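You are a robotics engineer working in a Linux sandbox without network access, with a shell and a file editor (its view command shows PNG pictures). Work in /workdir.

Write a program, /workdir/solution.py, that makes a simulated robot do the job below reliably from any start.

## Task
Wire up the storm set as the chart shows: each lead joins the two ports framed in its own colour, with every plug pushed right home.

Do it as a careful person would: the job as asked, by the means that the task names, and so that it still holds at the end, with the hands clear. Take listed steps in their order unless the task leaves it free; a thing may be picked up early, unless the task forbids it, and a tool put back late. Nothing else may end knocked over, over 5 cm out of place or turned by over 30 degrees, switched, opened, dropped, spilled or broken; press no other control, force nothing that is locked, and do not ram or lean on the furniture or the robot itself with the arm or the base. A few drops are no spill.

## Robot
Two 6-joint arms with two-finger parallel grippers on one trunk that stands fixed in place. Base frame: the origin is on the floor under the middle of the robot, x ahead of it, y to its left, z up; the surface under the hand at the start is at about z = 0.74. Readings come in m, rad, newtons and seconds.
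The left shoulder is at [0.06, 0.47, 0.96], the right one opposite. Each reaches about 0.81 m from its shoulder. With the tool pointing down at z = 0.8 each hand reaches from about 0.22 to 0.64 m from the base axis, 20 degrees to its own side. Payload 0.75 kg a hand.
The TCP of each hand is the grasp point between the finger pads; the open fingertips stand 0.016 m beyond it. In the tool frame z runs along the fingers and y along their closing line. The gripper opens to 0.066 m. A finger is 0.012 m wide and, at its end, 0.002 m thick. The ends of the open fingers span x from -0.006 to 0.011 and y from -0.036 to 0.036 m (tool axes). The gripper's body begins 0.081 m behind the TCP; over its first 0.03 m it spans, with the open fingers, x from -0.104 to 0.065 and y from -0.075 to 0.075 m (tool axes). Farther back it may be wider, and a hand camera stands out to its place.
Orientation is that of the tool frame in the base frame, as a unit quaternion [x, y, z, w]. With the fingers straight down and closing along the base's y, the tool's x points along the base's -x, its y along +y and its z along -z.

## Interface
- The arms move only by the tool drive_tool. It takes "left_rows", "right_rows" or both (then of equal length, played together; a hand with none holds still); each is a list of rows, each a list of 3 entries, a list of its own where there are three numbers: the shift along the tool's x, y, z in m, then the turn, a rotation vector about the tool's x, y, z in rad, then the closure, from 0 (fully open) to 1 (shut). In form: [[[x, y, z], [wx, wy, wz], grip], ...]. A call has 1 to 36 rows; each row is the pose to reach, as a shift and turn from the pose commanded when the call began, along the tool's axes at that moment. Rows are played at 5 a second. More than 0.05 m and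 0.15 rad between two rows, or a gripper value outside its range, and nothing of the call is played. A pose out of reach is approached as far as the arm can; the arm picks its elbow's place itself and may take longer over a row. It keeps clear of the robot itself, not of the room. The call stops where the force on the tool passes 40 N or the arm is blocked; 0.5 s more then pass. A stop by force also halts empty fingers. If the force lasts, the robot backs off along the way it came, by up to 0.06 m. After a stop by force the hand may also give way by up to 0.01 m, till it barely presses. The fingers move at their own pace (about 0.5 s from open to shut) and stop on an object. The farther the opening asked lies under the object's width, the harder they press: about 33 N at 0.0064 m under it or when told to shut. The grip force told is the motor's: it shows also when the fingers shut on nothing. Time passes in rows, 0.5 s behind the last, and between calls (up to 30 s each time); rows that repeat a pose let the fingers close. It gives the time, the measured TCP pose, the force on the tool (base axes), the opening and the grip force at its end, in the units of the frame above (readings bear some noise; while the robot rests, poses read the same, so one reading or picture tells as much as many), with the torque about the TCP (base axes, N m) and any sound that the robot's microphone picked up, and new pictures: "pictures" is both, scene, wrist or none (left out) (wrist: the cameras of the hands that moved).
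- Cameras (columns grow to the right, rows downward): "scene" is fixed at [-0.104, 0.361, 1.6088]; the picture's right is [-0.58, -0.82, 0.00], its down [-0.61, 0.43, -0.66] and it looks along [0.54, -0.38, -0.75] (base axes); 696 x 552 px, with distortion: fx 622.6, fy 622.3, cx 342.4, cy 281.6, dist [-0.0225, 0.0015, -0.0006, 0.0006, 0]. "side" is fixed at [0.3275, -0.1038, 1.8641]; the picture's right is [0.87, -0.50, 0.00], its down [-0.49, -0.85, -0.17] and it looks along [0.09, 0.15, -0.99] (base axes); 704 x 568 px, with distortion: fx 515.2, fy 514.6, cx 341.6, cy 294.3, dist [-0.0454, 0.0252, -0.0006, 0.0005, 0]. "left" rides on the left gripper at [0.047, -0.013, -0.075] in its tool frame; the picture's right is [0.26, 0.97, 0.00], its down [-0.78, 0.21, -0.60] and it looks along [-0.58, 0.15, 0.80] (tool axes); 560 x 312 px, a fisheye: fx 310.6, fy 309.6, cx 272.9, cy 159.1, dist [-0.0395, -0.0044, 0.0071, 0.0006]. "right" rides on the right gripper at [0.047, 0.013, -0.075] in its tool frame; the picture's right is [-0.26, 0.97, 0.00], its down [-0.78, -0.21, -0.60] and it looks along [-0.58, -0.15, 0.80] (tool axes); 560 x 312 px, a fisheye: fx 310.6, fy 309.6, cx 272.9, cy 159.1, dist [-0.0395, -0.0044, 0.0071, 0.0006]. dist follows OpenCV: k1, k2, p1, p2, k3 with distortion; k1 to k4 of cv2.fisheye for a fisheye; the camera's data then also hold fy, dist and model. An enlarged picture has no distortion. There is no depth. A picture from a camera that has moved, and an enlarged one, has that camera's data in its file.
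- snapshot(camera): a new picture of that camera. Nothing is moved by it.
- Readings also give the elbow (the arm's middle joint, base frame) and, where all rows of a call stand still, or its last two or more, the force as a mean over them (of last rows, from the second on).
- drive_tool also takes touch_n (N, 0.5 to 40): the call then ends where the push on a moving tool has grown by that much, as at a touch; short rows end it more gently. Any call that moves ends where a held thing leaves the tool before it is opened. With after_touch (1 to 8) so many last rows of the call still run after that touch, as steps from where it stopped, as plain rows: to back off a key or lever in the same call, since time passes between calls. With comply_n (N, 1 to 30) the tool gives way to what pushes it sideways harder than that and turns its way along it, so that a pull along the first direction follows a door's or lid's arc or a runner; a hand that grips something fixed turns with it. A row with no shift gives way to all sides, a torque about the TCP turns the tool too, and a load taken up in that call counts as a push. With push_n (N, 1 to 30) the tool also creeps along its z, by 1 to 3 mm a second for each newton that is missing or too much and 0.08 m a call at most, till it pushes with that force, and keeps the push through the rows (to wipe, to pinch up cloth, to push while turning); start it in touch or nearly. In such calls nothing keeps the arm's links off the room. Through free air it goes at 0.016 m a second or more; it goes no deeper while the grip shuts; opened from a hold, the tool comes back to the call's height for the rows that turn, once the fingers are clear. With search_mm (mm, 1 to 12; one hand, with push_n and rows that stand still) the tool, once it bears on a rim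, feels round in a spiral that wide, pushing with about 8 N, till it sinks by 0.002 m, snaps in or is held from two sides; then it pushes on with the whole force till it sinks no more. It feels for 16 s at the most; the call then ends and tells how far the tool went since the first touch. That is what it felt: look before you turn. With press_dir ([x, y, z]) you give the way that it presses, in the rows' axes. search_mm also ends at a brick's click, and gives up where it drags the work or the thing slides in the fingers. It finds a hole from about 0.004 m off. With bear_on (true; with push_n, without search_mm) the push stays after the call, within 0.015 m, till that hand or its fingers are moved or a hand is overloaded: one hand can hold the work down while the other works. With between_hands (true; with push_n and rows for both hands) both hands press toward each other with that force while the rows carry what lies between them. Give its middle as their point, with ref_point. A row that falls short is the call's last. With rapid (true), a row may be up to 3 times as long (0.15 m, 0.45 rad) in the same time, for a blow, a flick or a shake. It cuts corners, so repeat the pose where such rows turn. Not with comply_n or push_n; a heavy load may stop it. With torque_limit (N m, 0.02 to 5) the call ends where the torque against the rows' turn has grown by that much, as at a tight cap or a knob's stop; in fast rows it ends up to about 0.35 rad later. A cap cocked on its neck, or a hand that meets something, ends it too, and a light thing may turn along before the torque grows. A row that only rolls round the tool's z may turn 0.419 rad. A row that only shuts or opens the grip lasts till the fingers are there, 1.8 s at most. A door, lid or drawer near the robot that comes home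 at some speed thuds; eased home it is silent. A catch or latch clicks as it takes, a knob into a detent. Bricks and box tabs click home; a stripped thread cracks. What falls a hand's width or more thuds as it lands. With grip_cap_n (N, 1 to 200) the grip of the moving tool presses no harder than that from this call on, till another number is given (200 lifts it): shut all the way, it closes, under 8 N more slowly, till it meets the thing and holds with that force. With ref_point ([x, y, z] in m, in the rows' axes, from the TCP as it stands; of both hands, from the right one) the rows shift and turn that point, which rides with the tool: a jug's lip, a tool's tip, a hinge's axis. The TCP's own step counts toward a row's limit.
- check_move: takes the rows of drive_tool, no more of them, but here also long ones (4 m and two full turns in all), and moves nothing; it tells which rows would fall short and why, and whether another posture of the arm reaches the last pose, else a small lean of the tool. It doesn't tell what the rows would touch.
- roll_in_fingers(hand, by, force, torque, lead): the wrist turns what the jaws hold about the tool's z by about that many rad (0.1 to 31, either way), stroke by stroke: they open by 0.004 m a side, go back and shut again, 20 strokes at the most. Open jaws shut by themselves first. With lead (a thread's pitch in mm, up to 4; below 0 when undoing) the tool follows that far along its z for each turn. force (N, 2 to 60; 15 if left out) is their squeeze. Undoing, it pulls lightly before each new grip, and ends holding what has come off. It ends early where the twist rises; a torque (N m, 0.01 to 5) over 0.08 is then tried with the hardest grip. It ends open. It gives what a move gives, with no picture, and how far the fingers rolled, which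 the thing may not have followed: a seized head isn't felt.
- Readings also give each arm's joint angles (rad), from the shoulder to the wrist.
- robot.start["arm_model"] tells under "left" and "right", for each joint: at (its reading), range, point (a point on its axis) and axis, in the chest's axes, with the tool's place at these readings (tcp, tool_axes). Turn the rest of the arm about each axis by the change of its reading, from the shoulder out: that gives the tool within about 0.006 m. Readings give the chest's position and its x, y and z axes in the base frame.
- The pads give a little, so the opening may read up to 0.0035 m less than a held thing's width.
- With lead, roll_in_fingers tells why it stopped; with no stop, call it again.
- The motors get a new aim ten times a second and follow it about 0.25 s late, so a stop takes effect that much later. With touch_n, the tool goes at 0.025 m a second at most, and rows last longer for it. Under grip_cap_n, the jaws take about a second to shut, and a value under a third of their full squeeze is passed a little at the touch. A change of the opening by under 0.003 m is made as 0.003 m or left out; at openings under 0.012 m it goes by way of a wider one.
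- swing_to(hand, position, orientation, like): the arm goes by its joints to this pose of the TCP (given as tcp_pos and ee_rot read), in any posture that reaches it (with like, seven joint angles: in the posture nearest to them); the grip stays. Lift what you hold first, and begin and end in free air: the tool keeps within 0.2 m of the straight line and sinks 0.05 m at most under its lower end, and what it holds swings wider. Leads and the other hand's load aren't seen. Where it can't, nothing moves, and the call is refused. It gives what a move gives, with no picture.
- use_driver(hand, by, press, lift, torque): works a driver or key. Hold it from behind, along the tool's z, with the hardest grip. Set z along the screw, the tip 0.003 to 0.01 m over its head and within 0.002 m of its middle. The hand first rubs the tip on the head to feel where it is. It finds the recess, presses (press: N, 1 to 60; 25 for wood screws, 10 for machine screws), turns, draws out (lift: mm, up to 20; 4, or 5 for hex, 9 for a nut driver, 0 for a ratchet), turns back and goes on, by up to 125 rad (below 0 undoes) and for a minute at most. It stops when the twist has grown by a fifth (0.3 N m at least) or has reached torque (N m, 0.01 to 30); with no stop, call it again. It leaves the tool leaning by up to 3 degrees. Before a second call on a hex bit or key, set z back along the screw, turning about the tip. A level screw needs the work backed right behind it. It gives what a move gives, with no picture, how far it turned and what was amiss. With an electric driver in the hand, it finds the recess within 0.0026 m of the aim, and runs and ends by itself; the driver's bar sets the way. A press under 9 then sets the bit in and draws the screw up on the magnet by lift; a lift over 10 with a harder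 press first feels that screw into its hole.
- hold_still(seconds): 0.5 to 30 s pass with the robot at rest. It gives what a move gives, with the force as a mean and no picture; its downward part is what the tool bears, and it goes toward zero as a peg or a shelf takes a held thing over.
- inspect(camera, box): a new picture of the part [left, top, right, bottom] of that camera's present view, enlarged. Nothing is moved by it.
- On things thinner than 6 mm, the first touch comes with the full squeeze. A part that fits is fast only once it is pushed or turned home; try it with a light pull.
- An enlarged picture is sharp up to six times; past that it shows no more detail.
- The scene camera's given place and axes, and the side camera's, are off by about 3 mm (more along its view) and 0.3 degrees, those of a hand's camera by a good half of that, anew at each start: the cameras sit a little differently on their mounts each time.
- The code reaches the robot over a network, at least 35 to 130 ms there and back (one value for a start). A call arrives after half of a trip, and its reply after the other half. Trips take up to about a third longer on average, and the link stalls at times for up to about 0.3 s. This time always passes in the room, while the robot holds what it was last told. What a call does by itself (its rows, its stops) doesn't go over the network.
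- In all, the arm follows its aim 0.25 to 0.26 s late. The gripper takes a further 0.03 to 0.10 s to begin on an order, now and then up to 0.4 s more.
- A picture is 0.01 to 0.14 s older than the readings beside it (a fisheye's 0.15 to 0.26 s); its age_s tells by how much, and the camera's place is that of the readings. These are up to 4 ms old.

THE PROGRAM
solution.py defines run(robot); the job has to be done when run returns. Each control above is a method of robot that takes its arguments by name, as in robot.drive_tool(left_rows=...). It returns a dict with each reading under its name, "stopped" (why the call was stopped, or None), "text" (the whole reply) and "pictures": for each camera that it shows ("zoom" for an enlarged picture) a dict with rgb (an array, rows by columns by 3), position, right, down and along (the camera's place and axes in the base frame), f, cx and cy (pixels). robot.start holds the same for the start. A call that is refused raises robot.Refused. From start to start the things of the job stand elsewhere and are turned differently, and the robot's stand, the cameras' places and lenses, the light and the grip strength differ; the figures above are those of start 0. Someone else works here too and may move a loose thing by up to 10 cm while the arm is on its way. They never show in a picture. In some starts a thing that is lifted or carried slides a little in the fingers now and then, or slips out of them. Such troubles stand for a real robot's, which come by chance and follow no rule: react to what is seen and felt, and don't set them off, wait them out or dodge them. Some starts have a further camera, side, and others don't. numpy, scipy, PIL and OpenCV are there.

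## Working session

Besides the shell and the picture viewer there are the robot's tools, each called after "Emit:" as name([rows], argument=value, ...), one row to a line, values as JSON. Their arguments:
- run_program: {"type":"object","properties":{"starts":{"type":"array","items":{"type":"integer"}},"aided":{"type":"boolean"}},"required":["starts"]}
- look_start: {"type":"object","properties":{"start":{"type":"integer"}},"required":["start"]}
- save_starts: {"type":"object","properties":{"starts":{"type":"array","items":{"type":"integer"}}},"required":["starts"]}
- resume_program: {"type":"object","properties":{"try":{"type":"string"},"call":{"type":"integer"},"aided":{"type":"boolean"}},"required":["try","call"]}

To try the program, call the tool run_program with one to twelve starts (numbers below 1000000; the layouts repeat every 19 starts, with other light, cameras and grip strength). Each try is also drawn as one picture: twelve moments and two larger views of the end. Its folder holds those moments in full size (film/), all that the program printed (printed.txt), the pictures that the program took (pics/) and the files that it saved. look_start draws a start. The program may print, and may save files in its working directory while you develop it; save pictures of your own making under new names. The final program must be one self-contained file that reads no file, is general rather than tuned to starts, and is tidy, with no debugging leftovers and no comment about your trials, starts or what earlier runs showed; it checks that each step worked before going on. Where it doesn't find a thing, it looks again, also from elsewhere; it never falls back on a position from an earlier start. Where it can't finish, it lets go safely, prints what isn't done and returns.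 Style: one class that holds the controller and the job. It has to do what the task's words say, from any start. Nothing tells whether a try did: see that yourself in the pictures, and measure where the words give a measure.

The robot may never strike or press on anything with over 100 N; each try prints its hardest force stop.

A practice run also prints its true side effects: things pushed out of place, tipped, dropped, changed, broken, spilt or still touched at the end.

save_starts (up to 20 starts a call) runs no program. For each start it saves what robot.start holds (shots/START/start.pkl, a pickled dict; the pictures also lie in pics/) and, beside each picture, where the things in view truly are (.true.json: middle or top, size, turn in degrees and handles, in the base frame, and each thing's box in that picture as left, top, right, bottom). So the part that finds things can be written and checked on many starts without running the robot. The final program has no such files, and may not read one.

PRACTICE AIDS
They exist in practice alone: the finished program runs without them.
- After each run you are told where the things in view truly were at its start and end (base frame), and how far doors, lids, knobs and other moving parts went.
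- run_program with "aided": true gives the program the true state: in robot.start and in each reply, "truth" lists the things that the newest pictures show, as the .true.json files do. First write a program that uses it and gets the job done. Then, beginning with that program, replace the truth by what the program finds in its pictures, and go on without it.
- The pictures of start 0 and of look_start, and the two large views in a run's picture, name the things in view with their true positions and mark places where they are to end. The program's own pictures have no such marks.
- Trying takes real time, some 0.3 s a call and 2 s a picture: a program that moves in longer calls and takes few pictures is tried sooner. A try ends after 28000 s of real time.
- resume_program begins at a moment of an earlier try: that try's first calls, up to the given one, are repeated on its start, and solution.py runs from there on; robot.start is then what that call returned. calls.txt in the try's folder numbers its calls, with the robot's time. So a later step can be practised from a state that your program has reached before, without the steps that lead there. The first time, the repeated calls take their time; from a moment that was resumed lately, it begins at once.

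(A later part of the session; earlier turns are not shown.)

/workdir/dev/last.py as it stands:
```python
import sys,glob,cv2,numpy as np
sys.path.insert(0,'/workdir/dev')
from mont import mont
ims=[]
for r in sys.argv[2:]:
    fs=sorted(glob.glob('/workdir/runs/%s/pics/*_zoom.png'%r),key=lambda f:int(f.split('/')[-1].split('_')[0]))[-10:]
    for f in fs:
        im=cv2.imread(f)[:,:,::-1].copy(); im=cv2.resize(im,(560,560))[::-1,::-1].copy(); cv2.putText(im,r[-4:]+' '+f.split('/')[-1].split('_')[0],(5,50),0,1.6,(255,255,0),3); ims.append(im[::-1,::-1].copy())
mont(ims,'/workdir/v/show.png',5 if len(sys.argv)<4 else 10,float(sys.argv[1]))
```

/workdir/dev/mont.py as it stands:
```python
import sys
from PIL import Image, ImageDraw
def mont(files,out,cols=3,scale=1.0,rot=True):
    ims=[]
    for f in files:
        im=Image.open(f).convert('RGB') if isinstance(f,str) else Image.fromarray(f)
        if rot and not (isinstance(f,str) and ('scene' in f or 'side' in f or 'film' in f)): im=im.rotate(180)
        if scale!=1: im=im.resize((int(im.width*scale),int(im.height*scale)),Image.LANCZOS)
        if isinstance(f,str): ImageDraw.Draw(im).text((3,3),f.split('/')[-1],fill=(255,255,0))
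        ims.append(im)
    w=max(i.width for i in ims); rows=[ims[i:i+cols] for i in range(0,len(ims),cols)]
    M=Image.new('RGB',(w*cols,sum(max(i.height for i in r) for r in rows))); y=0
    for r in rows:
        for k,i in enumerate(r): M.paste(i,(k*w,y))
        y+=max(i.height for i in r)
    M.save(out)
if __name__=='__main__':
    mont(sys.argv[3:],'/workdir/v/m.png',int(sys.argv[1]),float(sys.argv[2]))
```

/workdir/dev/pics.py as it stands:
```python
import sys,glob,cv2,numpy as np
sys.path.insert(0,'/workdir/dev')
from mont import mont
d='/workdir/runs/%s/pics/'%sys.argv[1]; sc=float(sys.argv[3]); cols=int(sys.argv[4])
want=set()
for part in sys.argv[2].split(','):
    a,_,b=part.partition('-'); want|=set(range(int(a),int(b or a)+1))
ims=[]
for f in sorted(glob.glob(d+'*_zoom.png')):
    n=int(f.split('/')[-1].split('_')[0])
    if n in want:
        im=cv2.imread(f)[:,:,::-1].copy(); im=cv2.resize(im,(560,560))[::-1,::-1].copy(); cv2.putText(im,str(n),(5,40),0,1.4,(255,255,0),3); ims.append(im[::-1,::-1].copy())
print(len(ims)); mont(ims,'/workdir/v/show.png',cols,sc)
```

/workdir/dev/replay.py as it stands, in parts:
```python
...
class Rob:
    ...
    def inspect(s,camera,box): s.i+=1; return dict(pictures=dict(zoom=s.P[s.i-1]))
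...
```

View /workdir/v/show.png

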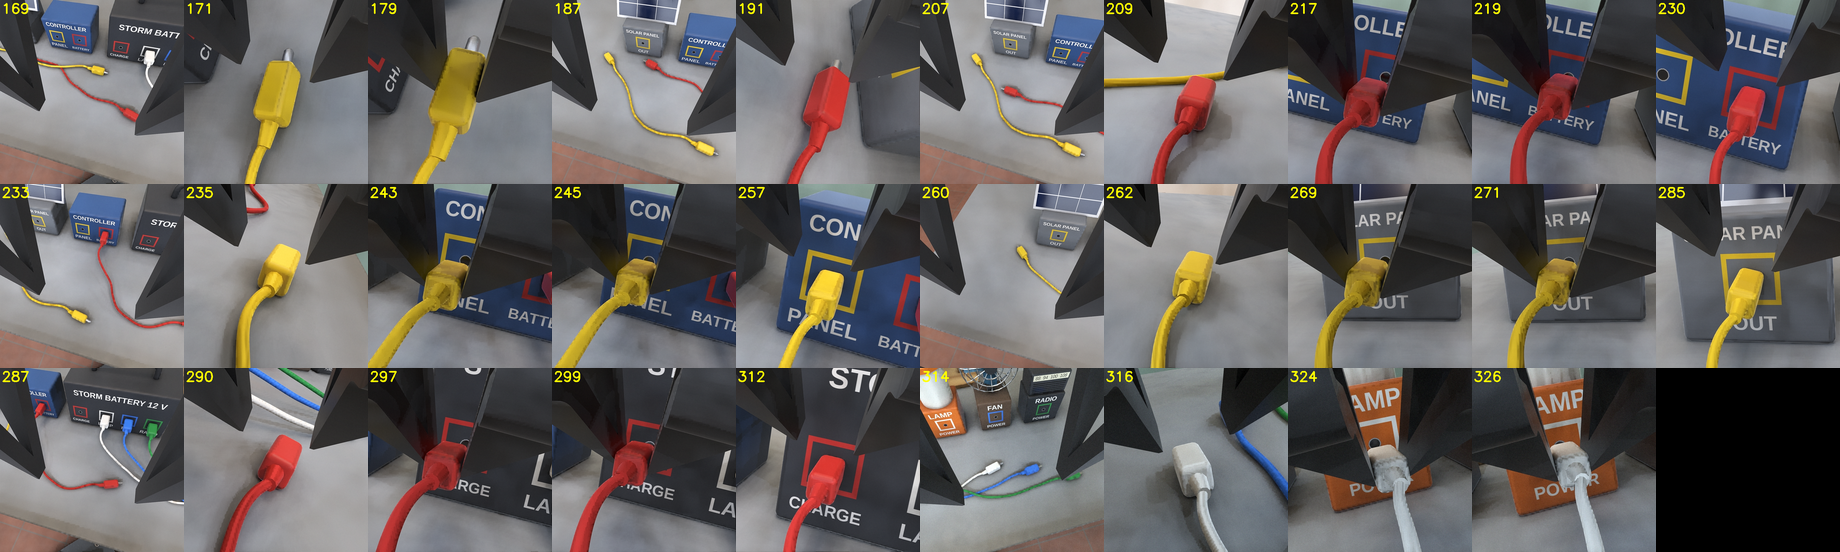

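```bash
cd /workdir; cat > solution.py <<'E'
import numpy as np
def run(robot):
    s=robot.start
    print(s['text'][:900])
    robot.snapshot(camera='left'); robot.snapshot(camera='scene')
    p=robot.inspect(camera='scene',box=[60,250,300,490])
E
sed -n 158,176p runs/034_start1112/calls.txt; cat src/d_arms.py
```

```text
158 212.9 s drive_tool
159 212.9 s inspect
160 221.2 s drive_tool
161 223.0 s drive_tool
162 223.0 s inspect
163 224.4 s drive_tool
164 225.8 s drive_tool
165 226.9 s drive_tool
166 227.9 s drive_tool
167 229.1 s drive_tool
168 230.8 s drive_tool
169 232.8 s drive_tool
170 234.2 s drive_tool
171 234.9 s drive_tool
172 236.1 s drive_tool
173 237.9 s drive_tool
174 245.7 s drive_tool
175 247.5 s drive_tool
176 247.6 s inspect


class StormSet:
    """The controller of both arms and the job that they do."""

    def __init__(self, robot):
        self.robot = robot
        self.reading = robot.start
        self.arms = {}
        for hand, side in SIDES.items():
            p, R = self.read_pose(hand)
            picture = robot.start["pictures"][hand]
            camera_p, camera_R = camera_pose(picture)
            self.arms[hand] = Record(side=side, command=(p, R), adrift=True, opening=FULL_OPENING, lens=picture,
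                                     mount=(R.T @ (camera_p - p), R.T @ camera_R), errors=np.zeros(12),
                                     mount_error=np.zeros(6), bias=np.zeros(6), load=None)
        self.row = None
        self.table = TABLE_HEIGHT
        self.ports = []
        self.sightings = []
        self.plugs = []
        self.spans = {}
        self.grid = self.labels = None
        self.sounds = []
        self.idle_sweeps = 0

    # ------------------------------------------------------------ moving the arms

    def read_pose(self, hand):
        return (np.array(self.reading[hand + "_tcp_pos"], float),
                Rotation.from_quat(self.reading[hand + "_ee_rot"]).as_matrix())

    def joints(self, hand):
        """An arm's joint angles, with the calibrated errors of their readings taken out."""
        arm = self.arms[hand]
        return inverse(arm.side, *self.read_pose(hand)) + arm.errors[:6]

    def pose(self, hand):
        return forward(SIDES[hand], self.joints(hand))

    def grip_width(self, hand):
        return self.reading[hand + "_gripper_width"]

    def take_in(self, reply, hands):
        """Note what a move gave. After one that ended early, the hands' commands are only roughly known."""
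        self.reading = reply
        self.sounds += [sound for sound in ("snap", "pop") if sound in str(reply.get("heard"))]
        if reply["stopped"] or "out of reach" in reply["text"]:
            for hand in hands:
                self.arms[hand].command, self.arms[hand].adrift = self.read_pose(hand), True
            raise RuntimeError(reply["stopped"] or "a pose was out of reach")

    def swing(self, hand, position, axes):
        """Go to a pose in free air, which also makes sure of what the arm is commanded to."""
        arm = self.arms[hand]
        q = inverse(arm.side, position, axes) - arm.errors[:6]
        p, R = forward(arm.side, q)
        self.take_in(self.robot.swing_to(hand=hand, position=p.tolist(), like=np.insert(q, 2, 0).tolist(),
                                         orientation=Rotation.from_matrix(R).as_quat().tolist()), [hand])
        arm.command, arm.adrift = (p, R), False

    def play(self, commands, hold=0):
        """Send each hand through its commanded poses, and rest at the last for `hold` rows."""
        count = max(map(len, commands.values())) + hold
        for first in range(0, count, 36):
            rows = {}
            for hand, poses in commands.items():
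                arm = self.arms[hand]
                part = [poses[min(i, len(poses) - 1)] for i in range(first, min(first + 36, count))]
                here, axes = arm.command
                rows[hand + "_rows"] = [[(axes.T @ (p - here)).tolist(), turn_between(axes, R).tolist(),
                                         1 - arm.opening / FULL_OPENING] for p, R in part]
            self.take_in(self.robot.drive_tool(**rows), commands)
            for hand, poses in commands.items():
                self.arms[hand].command = poses[min(first + 35, len(poses) - 1)]

    def commands_for(self, hand, path, force=None):
        """The poses to command so that the soft joints really follow a path, pushing with a force."""
        arm = self.arms[hand]
        before, last = self.joints(hand), inverse(arm.side, *arm.command)
        poses = [arm.command]
        for q in path:
            sag, friction = joint_lag(arm.side, q)
            aim = q - arm.errors[:6] - arm.bias - sag + friction * np.clip((q - before) * len(path) / 0.002, -1, 1)
            if force is not None:
                aim += jacobian(arm.side, q).T @ force / JOINT_STIFFNESS
            for parts in range(1, 100):
                steps = [forward(arm.side, between) for between in np.linspace(last, aim, parts + 1)[1:]]
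                if all(length(b[0] - a[0]) < 0.049 and length(turn_between(a[1], b[1])) < 0.147
                       for a, b in zip(poses[-1:] + steps, steps)):
                    break
            poses += steps
            before, last = q, aim
        return poses[1:]

    def follow(self, paths, hold=0, force=None):
        """Follow joint paths; in free air, what is left over corrects the next command."""
        starts = {hand: self.joints(hand) for hand in paths}
        self.play({hand: self.commands_for(hand, path, force) for hand, path in paths.items()}, hold)
        if force is None:
            for hand, path in paths.items():
                arm, q = self.arms[hand], self.joints(hand)
                arm.bias = np.clip(arm.bias + 0.5 * (q - path[-1]) * (abs(q - starts[hand]) > 0.004), -0.008, 0.008)

    def move(self, hand, position, axes, pace=0.02, hold=0, force=None):
        """Move the TCP in a straight line, by `pace` a row at most."""
        here, now = self.pose(hand)
        spin = turn_between(now, axes)
        count = int(max(length(position - here) / pace, length(spin) / 0.08)) + 1
        path = [inverse(SIDES[hand], here + (position - here) * share, now @ turn(spin * share))
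                for share in np.arange(1, count + 1) / count]
        self.follow({hand: path}, hold, force)

    def set_fingers(self, hand, opening):
        self.arms[hand].opening = opening
        self.play({hand: [self.arms[hand].command]}, hold=1)

    def route(self, hand, position, axes):
        """A joint path to a pose that keeps the TCP near the straight line and the hand in free air."""
        arm = self.arms[hand]
        shape = hand_points(round(max(arm.opening, self.grip_width(hand)), 3))
        ends = [self.joints(hand), inverse(arm.side, position, axes)]
        poses = [forward(arm.side, q) for q in ends]

        def gaps(p, R):
            points = shape @ R.T + p
            return np.min([self.distance_to_row(points), points[:, 2] - self.table, distance_to_stand(points)], axis=1)

        at_ends, path = [gaps(*pose) for pose in poses], [ends[0]]
        for share in np.linspace(0, 1, 25)[1:-1]:
            wanted = np.min([[0.02, 0.06, 0.02], at_ends[0] + 0.2 * share, at_ends[1] + 0.2 * (1 - share)], axis=0)
            on_line = poses[0][0] + (poses[1][0] - poses[0][0]) * share
            q = ends[0] + (ends[1] - ends[0]) * share
            for _ in range(5):
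                p, R = forward(arm.side, q)
                back, up, _ = np.maximum(wanted - gaps(on_line, R), 0)
                aim = on_line - back * X + up * Z
                off = max(wanted[2] - gaps(aim, R)[2], 0)
                aim += off * Z + np.clip(gaps(aim, R)[0] - wanted[0], 0, off) * X
                slopes = jacobian(arm.side, q, 3)
                q[:3] += np.linalg.solve(slopes.T @ slopes + 1e-3 * np.eye(3), slopes.T @ (aim - p))
                q[:3] = np.clip(q[:3], JOINT_LOW[:3], JOINT_HIGH[:3])
            path.append(q)
        path = np.array(path + [ends[1]])
        poses = [forward(arm.side, q) for q in path]
        rows = np.r_[0, np.cumsum([max(length(b[0] - a[0]) / 0.036, length(turn_between(a[1], b[1])) / 0.125,
                                       abs(step).max() / 0.18, 1e-6)
                                   for a, b, step in zip(poses, poses[1:], np.diff(path, axis=0))])]
        stations = np.linspace(0, rows[-1], int(rows[-1]) + 2)[1:]
        return np.array([np.interp(stations, rows, joint) for joint in path.T]).T

    def is_at(self, hand, position, axes):
        p, R = self.pose(hand)
        return length(p - position) < 0.009 and length(turn_between(R, axes)) < 0.06

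    def travel(self, goals):
        """Take each hand through free air to its goal, and check that it got there."""
        self.follow({hand: self.route(hand, *goal) for hand, goal in goals.items()}, hold=2)
        for hand, (position, axes) in goals.items():
            if self.arms[hand].adrift or not self.is_at(hand, position, axes):
                self.arms[hand].adrift = True
                self.swing(hand, position + 0.012 * Z, axes)
                self.move(hand, position, axes, hold=2)
            if not self.is_at(hand, position, axes):
                raise RuntimeError("an arm did not get where it was sent")

    def bring(self, hand, position, axes):
        """Travel with one hand while the other one gets out of its way."""
        goals = {other: self.parked(other) for other in SIDES
                 if length(self.pose(other)[0] - self.parked(other)[0]) > 0.05}
        self.travel({**goals, hand: (position, axes)})

    # ------------------------------------------------------------ where a hand can be

    def distance_to_row(self, points):
        return (self.row.p - points) @ self.row.R[:, 0]

    def distance_to_devices(self, points):
        places = [port.p[1] for port in self.ports]
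        beside = np.maximum(points[..., 1] - max(places), min(places) - points[..., 1]) - DEVICE_OVERHANG
        return np.max([self.distance_to_row(points), beside, points[..., 2] - self.table - DEVICE_HEIGHT], axis=0)

    def clearance(self, position, axes, opening, but=None):
        """The least room between a hand and the devices, the robot's stand, the table and other plugs."""
        shape = hand_points(round(opening, 3))
        points = shape @ axes.T + position
        gaps = [self.distance_to_devices(points), distance_to_stand(points),
                points[shape[:, 2] < -0.045, 2] - self.table - 0.006]
        for plug in self.located() + [self.seated(port) for port in self.ports if port.filled]:
            if length(plug.p - position) < 0.2 and (but is None or length(plug.p - but.p) > 0.012):
                rear = behind(plug, 0.035 if plug.anchored else 0.02)
                gaps.append(distance_to_segment(points, rear, behind(plug, -0.014)) - BODY_HALF[plug.kind][1])
        return min(gap.min() for gap in gaps)

    def strain(self, hand, position, axes, leeway=0.0):
        """How near a pose brings an arm to its limits: 0 is at ease, infinite is beyond them by more than `leeway`."""
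        arm = self.arms[hand]
        q = inverse(arm.side, position, axes) - arm.errors[:6]
        room = (np.minimum(q - JOINT_LOW, JOINT_HIGH - q) + leeway) / JOINT_COMFORT
        if room.min() > 0:
            p, R = forward(arm.side, q)
            room = np.r_[room, (distance_to_stand(hand_points(0.03) @ R.T + p).min() - 0.003) / 0.012]
        return np.inf if room.min() <= 0 else np.sum(np.clip(1 - room, 0, 1) ** 2)

    def twist_cost(self, hand, start, end):
        """The cost of a move's turning beyond the shortest turn. The long way round would curl a held cord."""
        path = np.linspace(inverse(SIDES[hand], *start), inverse(SIDES[hand], *end), 7)
        axes = [forward(SIDES[hand], q)[1] for q in path]
        way = sum(length(turn_between(*pair)) for pair in zip(axes, axes[1:]))
        extra = way - length(turn_between(start[1], end[1]))
        return 0.3 * extra if extra < MOST_EXTRA_TURN else np.inf
```

Emit:
resume_program(try="034_start1112", call=167)

```text
start 1112: the program ran to its end; ended at 229 s after 3 calls; force stops 1, the hardest at 40 N; side effects: storm red lead a is still touched; storm red lead is still touched; picture: runs/035_start1112/film.png
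truly, at the start (base frame, m): yellow lead middle [0.424, 0.293, 0.744]; yellow round plug middle [0.438, 0.441, 0.747], turned -2.0 degrees; yellow round plug middle [0.428, 0.145, 0.747], turned 178.0 degrees; red lead middle [0.391, 0.196, 0.743]; red round plug middle [0.439, 0.336, 0.747], turned -19.0 degrees; red round plug middle [0.343, 0.056, 0.747], turned 161.0 degrees; white lead middle [0.403, -0.178, 0.743]; white flat plug middle [0.423, -0.004, 0.747], turned -7.0 degrees; white round plug middle [0.383, -0.353, 0.747], turned 175.0 degrees; blue lead middle [0.365, -0.213, 0.743]; blue flat plug middle [0.333, -0.03, 0.747], turned 17.0 degrees; blue round plug middle [0.372, -0.401, 0.747], turned -177.0 degrees; green lead middle [0.308, -0.289, 0.743]; green flat plug middle [0.292, -0.088, 0.747], turned -1.0 degrees; green round plug middle [0.33, -0.49, 0.747], turned -170.0 degrees; wiring chart middle [0.688, -0.085, 0.928], turned -83.0 degrees
truly, at the end (base frame, m): yellow lead middle [0.341, 0.334, 0.743]; yellow round plug middle [0.44, 0.442, 0.747], turned -40.0 degrees; yellow round plug middle [0.292, 0.203, 0.747], turned 170.0 degrees; red lead middle [0.401, 0.196, 0.743]; red round plug middle [0.442, 0.341, 0.747], turned -1.0 degrees; red round plug middle [0.344, 0.058, 0.747], turned 157.0 degrees; white lead middle [0.367, -0.072, 0.753]; white flat plug middle [0.46, 0.044, 0.78], turned -88.0 degrees; white round plug middle [0.373, -0.237, 0.747], turned -163.0 degrees; blue lead middle [0.36, -0.132, 0.753]; blue flat plug middle [0.46, -0.005, 0.78], turned -90.0 degrees; blue round plug middle [0.352, -0.313, 0.747], turned -172.0 degrees; green lead middle [0.348, -0.193, 0.753]; green flat plug middle [0.46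, -0.055, 0.78], turned -90.0 degrees; green round plug middle [0.32, -0.389, 0.747], turned -179.0 degrees
time_s: 229.1
left_tcp_pos: [0.4358, 0.3243, 0.7594]
left_ee_rot: [-0.586, 0.715, -0.227, 0.307]
left_contact_force: [-3.9, 0.3, 4.7]
left_mean force: [-6.21, 1.46, 7.95]
left_torque: [0.05, -0.07, -0.01]
left_gripper_width: 0.0026
left_gripper_force: 26.3
left_joint angles: [0.576, 0.52, 0.0, 2.354, -2.297, 0.583, -2.101]
left_elbow: [0.2292, 0.361, 1.1912]
right_tcp_pos: [0.278, -0.4265, 0.9412]
right_ee_rot: [-0.025, 0.998, -0.025, -0.048]
right_contact_force: [-0.2, 0.1, -1.0]
right_mean force: [-0.06, 0.06, 0.03]
right_torque: [0.02, 0.0, 0.03]
right_gripper_width: 0.026
right_gripper_force: 0.1
right_joint angles: [0.223, -0.293, 0.0, 2.293, -0.031, 1.248, 0.183]
right_elbow: [0.0311, -0.4771, 1.264]
left joints allow a turn about the tool's z of: [0.873, -5.061]
chest position: [-0.0001, 0.0002, 0.96]
chest axes: [[1.0, 0.0, 0.0001], [0.0, 1.0, 0.0], [-0.0001, 0.0, 1.0]]
stops so
```

```bash
cd /workdir; python3 dev/pics.py 034_start1112 153,155,169,171 0.7 4; cp runs/034_start1112/film/05_169s.png v/f.png
```

```text
4
```

View /workdir/v/show.png

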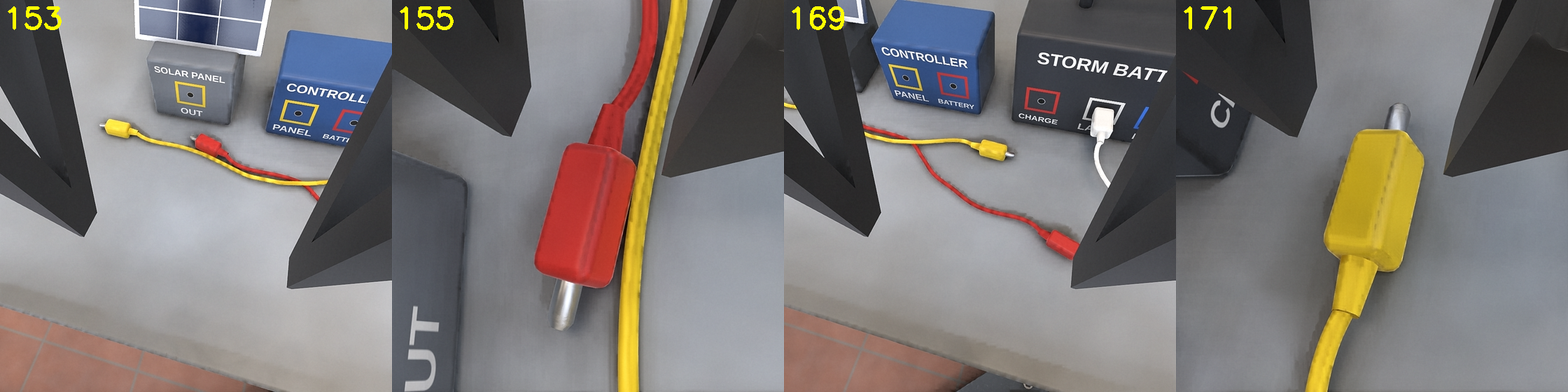

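Emit:
resume_program(try="034_start1112", call=135)

```text
start 1112: the program ran to its end; ended at 178 s after 3 calls; force stops 0; side effects: storm red lead a is still touched; storm yellow lead is still touched; picture: runs/036_start1112/film.png
truly, at the start (base frame, m): yellow lead middle [0.424, 0.293, 0.744]; yellow round plug middle [0.438, 0.441, 0.747], turned -2.0 degrees; yellow round plug middle [0.428, 0.145, 0.747], turned 178.0 degrees; red lead middle [0.391, 0.196, 0.743]; red round plug middle [0.439, 0.336, 0.747], turned -19.0 degrees; red round plug middle [0.343, 0.056, 0.747], turned 161.0 degrees; white lead middle [0.403, -0.178, 0.743]; white flat plug middle [0.423, -0.004, 0.747], turned -7.0 degrees; white round plug middle [0.383, -0.353, 0.747], turned 175.0 degrees; blue lead middle [0.365, -0.213, 0.743]; blue flat plug middle [0.333, -0.03, 0.747], turned 17.0 degrees; blue round plug middle [0.372, -0.401, 0.747], turned -177.0 degrees; green lead middle [0.308, -0.289, 0.743]; green flat plug middle [0.292, -0.088, 0.747], turned -1.0 degrees; green round plug middle [0.33, -0.49, 0.747], turned -170.0 degrees; wiring chart middle [0.688, -0.085, 0.928], turned -83.0 degrees
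truly, at the end (base frame, m): yellow lead middle [0.426, 0.292, 0.744]; yellow round plug middle [0.438, 0.441, 0.747], turned 0.0 degrees; yellow round plug middle [0.428, 0.145, 0.747], turned 178.0 degrees; red lead middle [0.392, 0.196, 0.743]; red round plug middle [0.442, 0.336, 0.747], turned -17.0 degrees; red round plug middle [0.343, 0.056, 0.747], turned 161.0 degrees; white lead middle [0.367, -0.072, 0.753]; white flat plug middle [0.46, 0.044, 0.78], turned -88.0 degrees; white round plug middle [0.373, -0.237, 0.747], turned -163.0 degrees; blue lead middle [0.36, -0.132, 0.753]; blue flat plug middle [0.46, -0.005, 0.78], turned -90.0 degrees; blue round plug middle [0.352, -0.313, 0.747], turned -172.0 degrees; green lead middle [0.348, -0.193, 0.753]; green flat plug middle [0.46, -0.055, 0.78], turned -90.0 degrees; green round plug middle [0.32, -0.389, 0.747], turned -179.0 degrees
time_s: 177.8
left_tcp_pos: [0.4362, 0.3397, 0.7599]
left_ee_rot: [0.751, 0.616, 0.223, 0.087]
left_contact_force: [-5.7, 1.0, 5.4]
left_torque: [0.15, 0.06, 0.09]
left_gripper_width: 0.0205
left_gripper_force: 2.1
left_joint angles: [0.504, 0.464, 0.0, 2.187, -1.189, 0.377, -0.162]
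left_elbow: [0.2241, 0.3788, 1.2021]
right_tcp_pos: [0.2778, -0.4268, 0.9411]
right_ee_rot: [-0.026, 0.998, -0.024, -0.049]
right_contact_force: [3.3, 0.4, -1.2]
right_torque: [-0.02, -0.08, -0.04]
right_gripper_width: 0.026
right_gripper_force: 0.0
right_joint angles: [0.222, -0.293, 0.0, 2.295, -0.03, 1.248, 0.18]
right_elbow: [0.0311, -0.477, 1.2641]
left joints allow a turn about the tool's z of: [2.793, -3.142]
chest position: [-0.0001, 0.0002, 0.96]
chest axes: [[1.0, 0.0, 0.0001], [0.0, 1.0, 0.0], [-0.0001, 0.0, 1.0]]
```

Emit:
resume_program(try="034_start1112", call=136)

```text
start 1112: the program ran to its end; ended at 179 s after 3 calls; force stops 1, the hardest at 40 N; side effects: storm red lead a is still touched; storm yellow lead is still touched; picture: runs/037_start1112/film.png
truly, at the start (base frame, m): yellow lead middle [0.424, 0.293, 0.744]; yellow round plug middle [0.438, 0.441, 0.747], turned -2.0 degrees; yellow round plug middle [0.428, 0.145, 0.747], turned 178.0 degrees; red lead middle [0.391, 0.196, 0.743]; red round plug middle [0.439, 0.336, 0.747], turned -19.0 degrees; red round plug middle [0.343, 0.056, 0.747], turned 161.0 degrees; white lead middle [0.403, -0.178, 0.743]; white flat plug middle [0.423, -0.004, 0.747], turned -7.0 degrees; white round plug middle [0.383, -0.353, 0.747], turned 175.0 degrees; blue lead middle [0.365, -0.213, 0.743]; blue flat plug middle [0.333, -0.03, 0.747], turned 17.0 degrees; blue round plug middle [0.372, -0.401, 0.747], turned -177.0 degrees; green lead middle [0.308, -0.289, 0.743]; green flat plug middle [0.292, -0.088, 0.747], turned -1.0 degrees; green round plug middle [0.33, -0.49, 0.747], turned -170.0 degrees; wiring chart middle [0.688, -0.085, 0.928], turned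 -83.0 degrees
truly, at the end (base frame, m): yellow lead middle [0.428, 0.291, 0.744]; yellow round plug middle [0.438, 0.439, 0.747], turned 1.0 degrees; yellow round plug middle [0.428, 0.144, 0.747], turned 177.0 degrees; red lead middle [0.394, 0.198, 0.743]; red round plug middle [0.443, 0.339, 0.749], turned -17.0 degrees; red round plug middle [0.343, 0.057, 0.747], turned 161.0 degrees; white lead middle [0.367, -0.072, 0.753]; white flat plug middle [0.46, 0.044, 0.78], turned -88.0 degrees; white round plug middle [0.373, -0.237, 0.747], turned -163.0 degrees; blue lead middle [0.36, -0.132, 0.753]; blue flat plug middle [0.46, -0.005, 0.78], turned -90.0 degrees; blue round plug middle [0.352, -0.313, 0.747], turned -172.0 degrees; green lead middle [0.348, -0.193, 0.753]; green flat plug middle [0.46, -0.055, 0.78], turned -90.0 degrees; green round plug middle [0.32, -0.389, 0.747], turned -179.0 degrees
time_s: 178.6
left_tcp_pos: [0.4378, 0.3387, 0.7608]
left_ee_rot: [0.752, 0.613, 0.225, 0.089]
left_contact_force: [0.6, -0.4, 4.9]
left_mean force: [-2.89, 0.35, 7.43]
left_torque: [-0.04, 0.0, -0.1]
left_gripper_width: 0.0131
left_gripper_force: 26.3
left_joint angles: [0.504, 0.464, 0.0, 2.185, -1.199, 0.374, -0.157]
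left_elbow: [0.2242, 0.379, 1.2022]
right_tcp_pos: [0.2777, -0.4269, 0.9409]
right_ee_rot: [-0.025, 0.998, -0.024, -0.049]
right_contact_force: [0.4, 0.2, -1.2]
right_mean force: [2.61, 1.2, -0.88]
right_torque: [0.05, -0.02, 0.01]
right_gripper_width: 0.026
right_gripper_force: 0.1
right_joint angles: [0.222, -0.293, 0.0, 2.295, -0.03, 1.248, 0.18]
right_elbow: [0.0311, -0.4771, 1.264]
left joints allow a turn about the tool's z of: [2.793, -3.142]
chest position: [-0.0001, 0.0001, 0.96]
chest axes: [[1.0, 0.0, 0.0001], [0.0, 1.0, 0.0001], [-0.0001, -0.0001, 1.0]]
stops
```

```bash
cd /workdir; cp solution_029.py solution.py; md5sum solution.py runs/034_start1112/solution.py runs/030_start1081/solution.py; python3 dev/last.py 0.33 034_start1101 034_start1102 034_start1103 034_start1104 034_start1105 034_start1107; cp v/show.png v/show_a.png; python3 dev/last.py 0.33 034_start1108 034_start1109 034_start1110 034_start1111 034_start1112; cp v/show.png v/show_b.png
```

```text
ed604b5d1e3862fd03eaff399d722a46  solution.py
ed604b5d1e3862fd03eaff399d722a46  runs/034_start1112/solution.py
ed604b5d1e3862fd03eaff399d722a46  runs/030_start1081/solution.py
```

View /workdir/v/show_a.png

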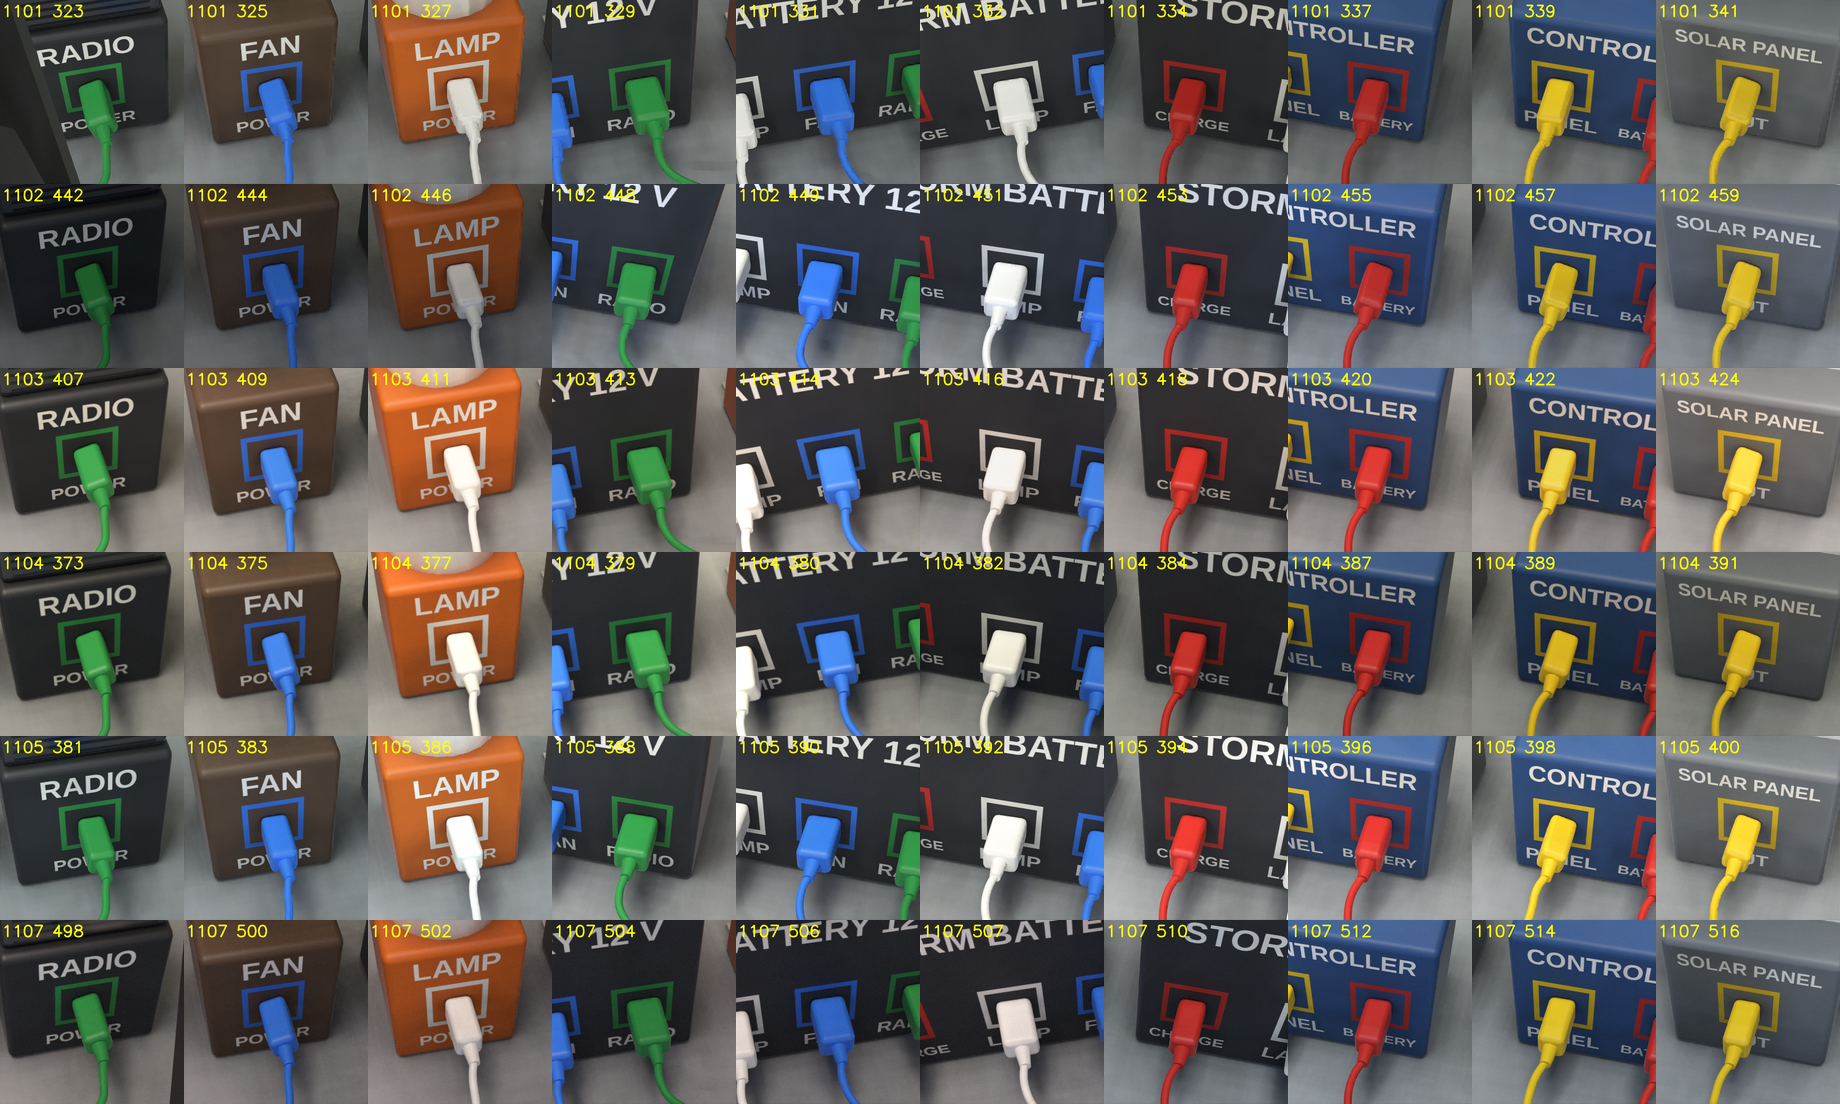

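View /workdir/v/show_b.png

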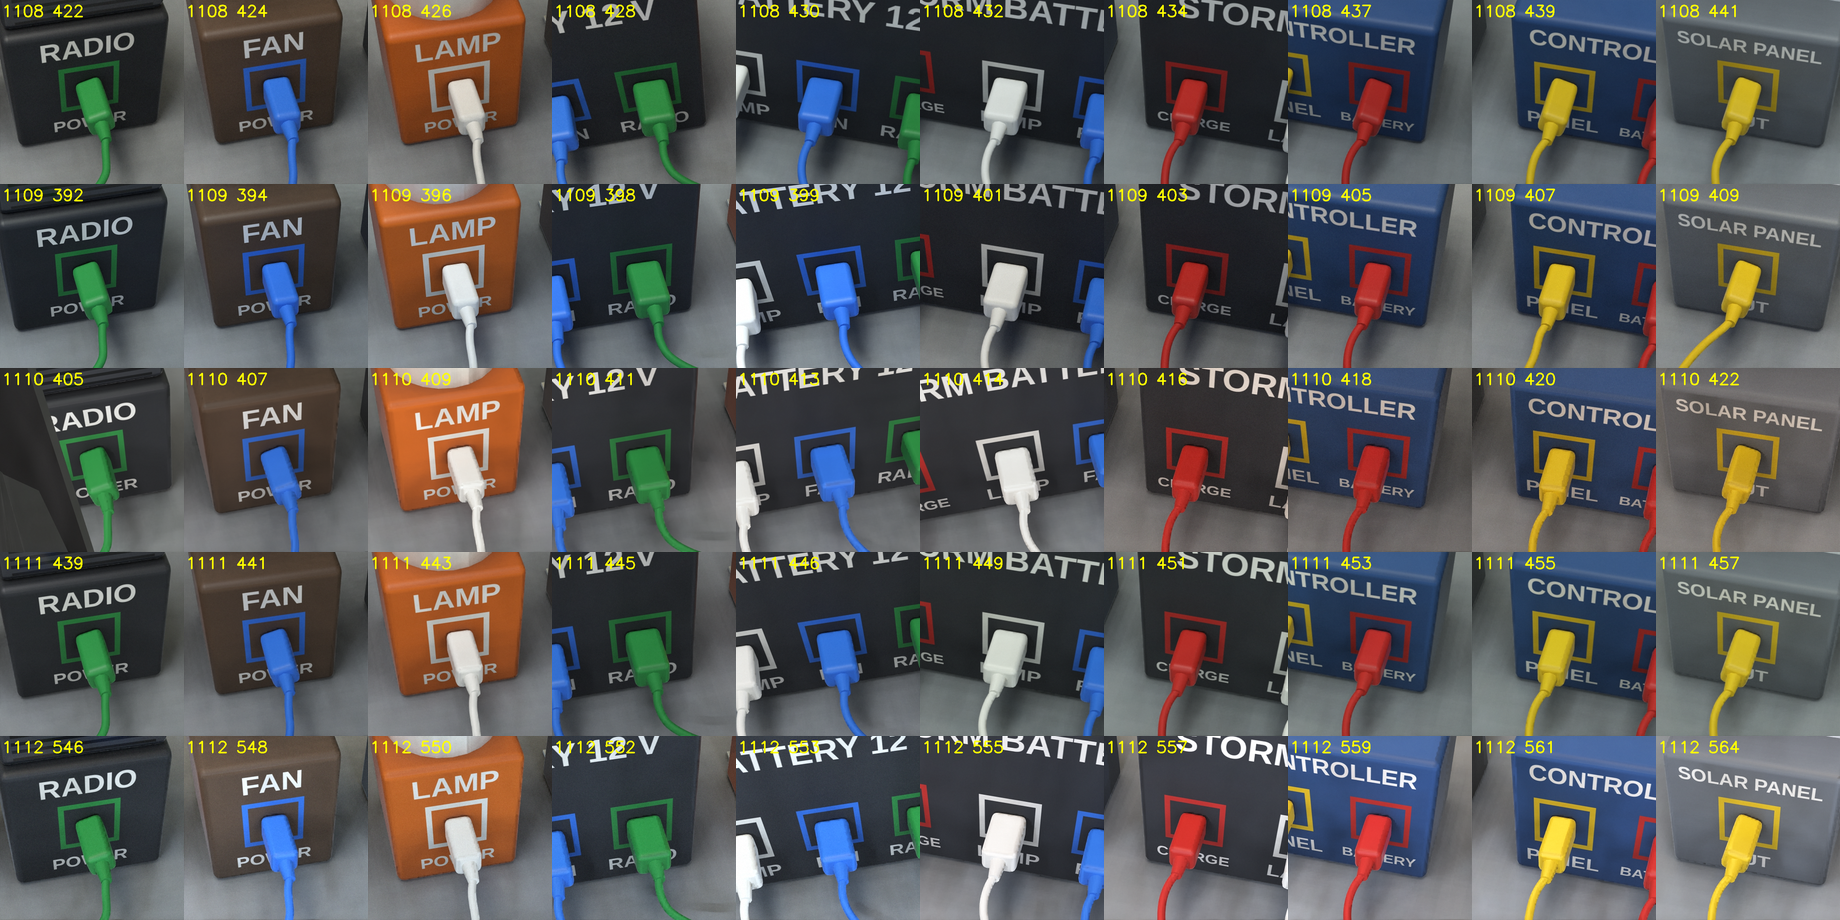

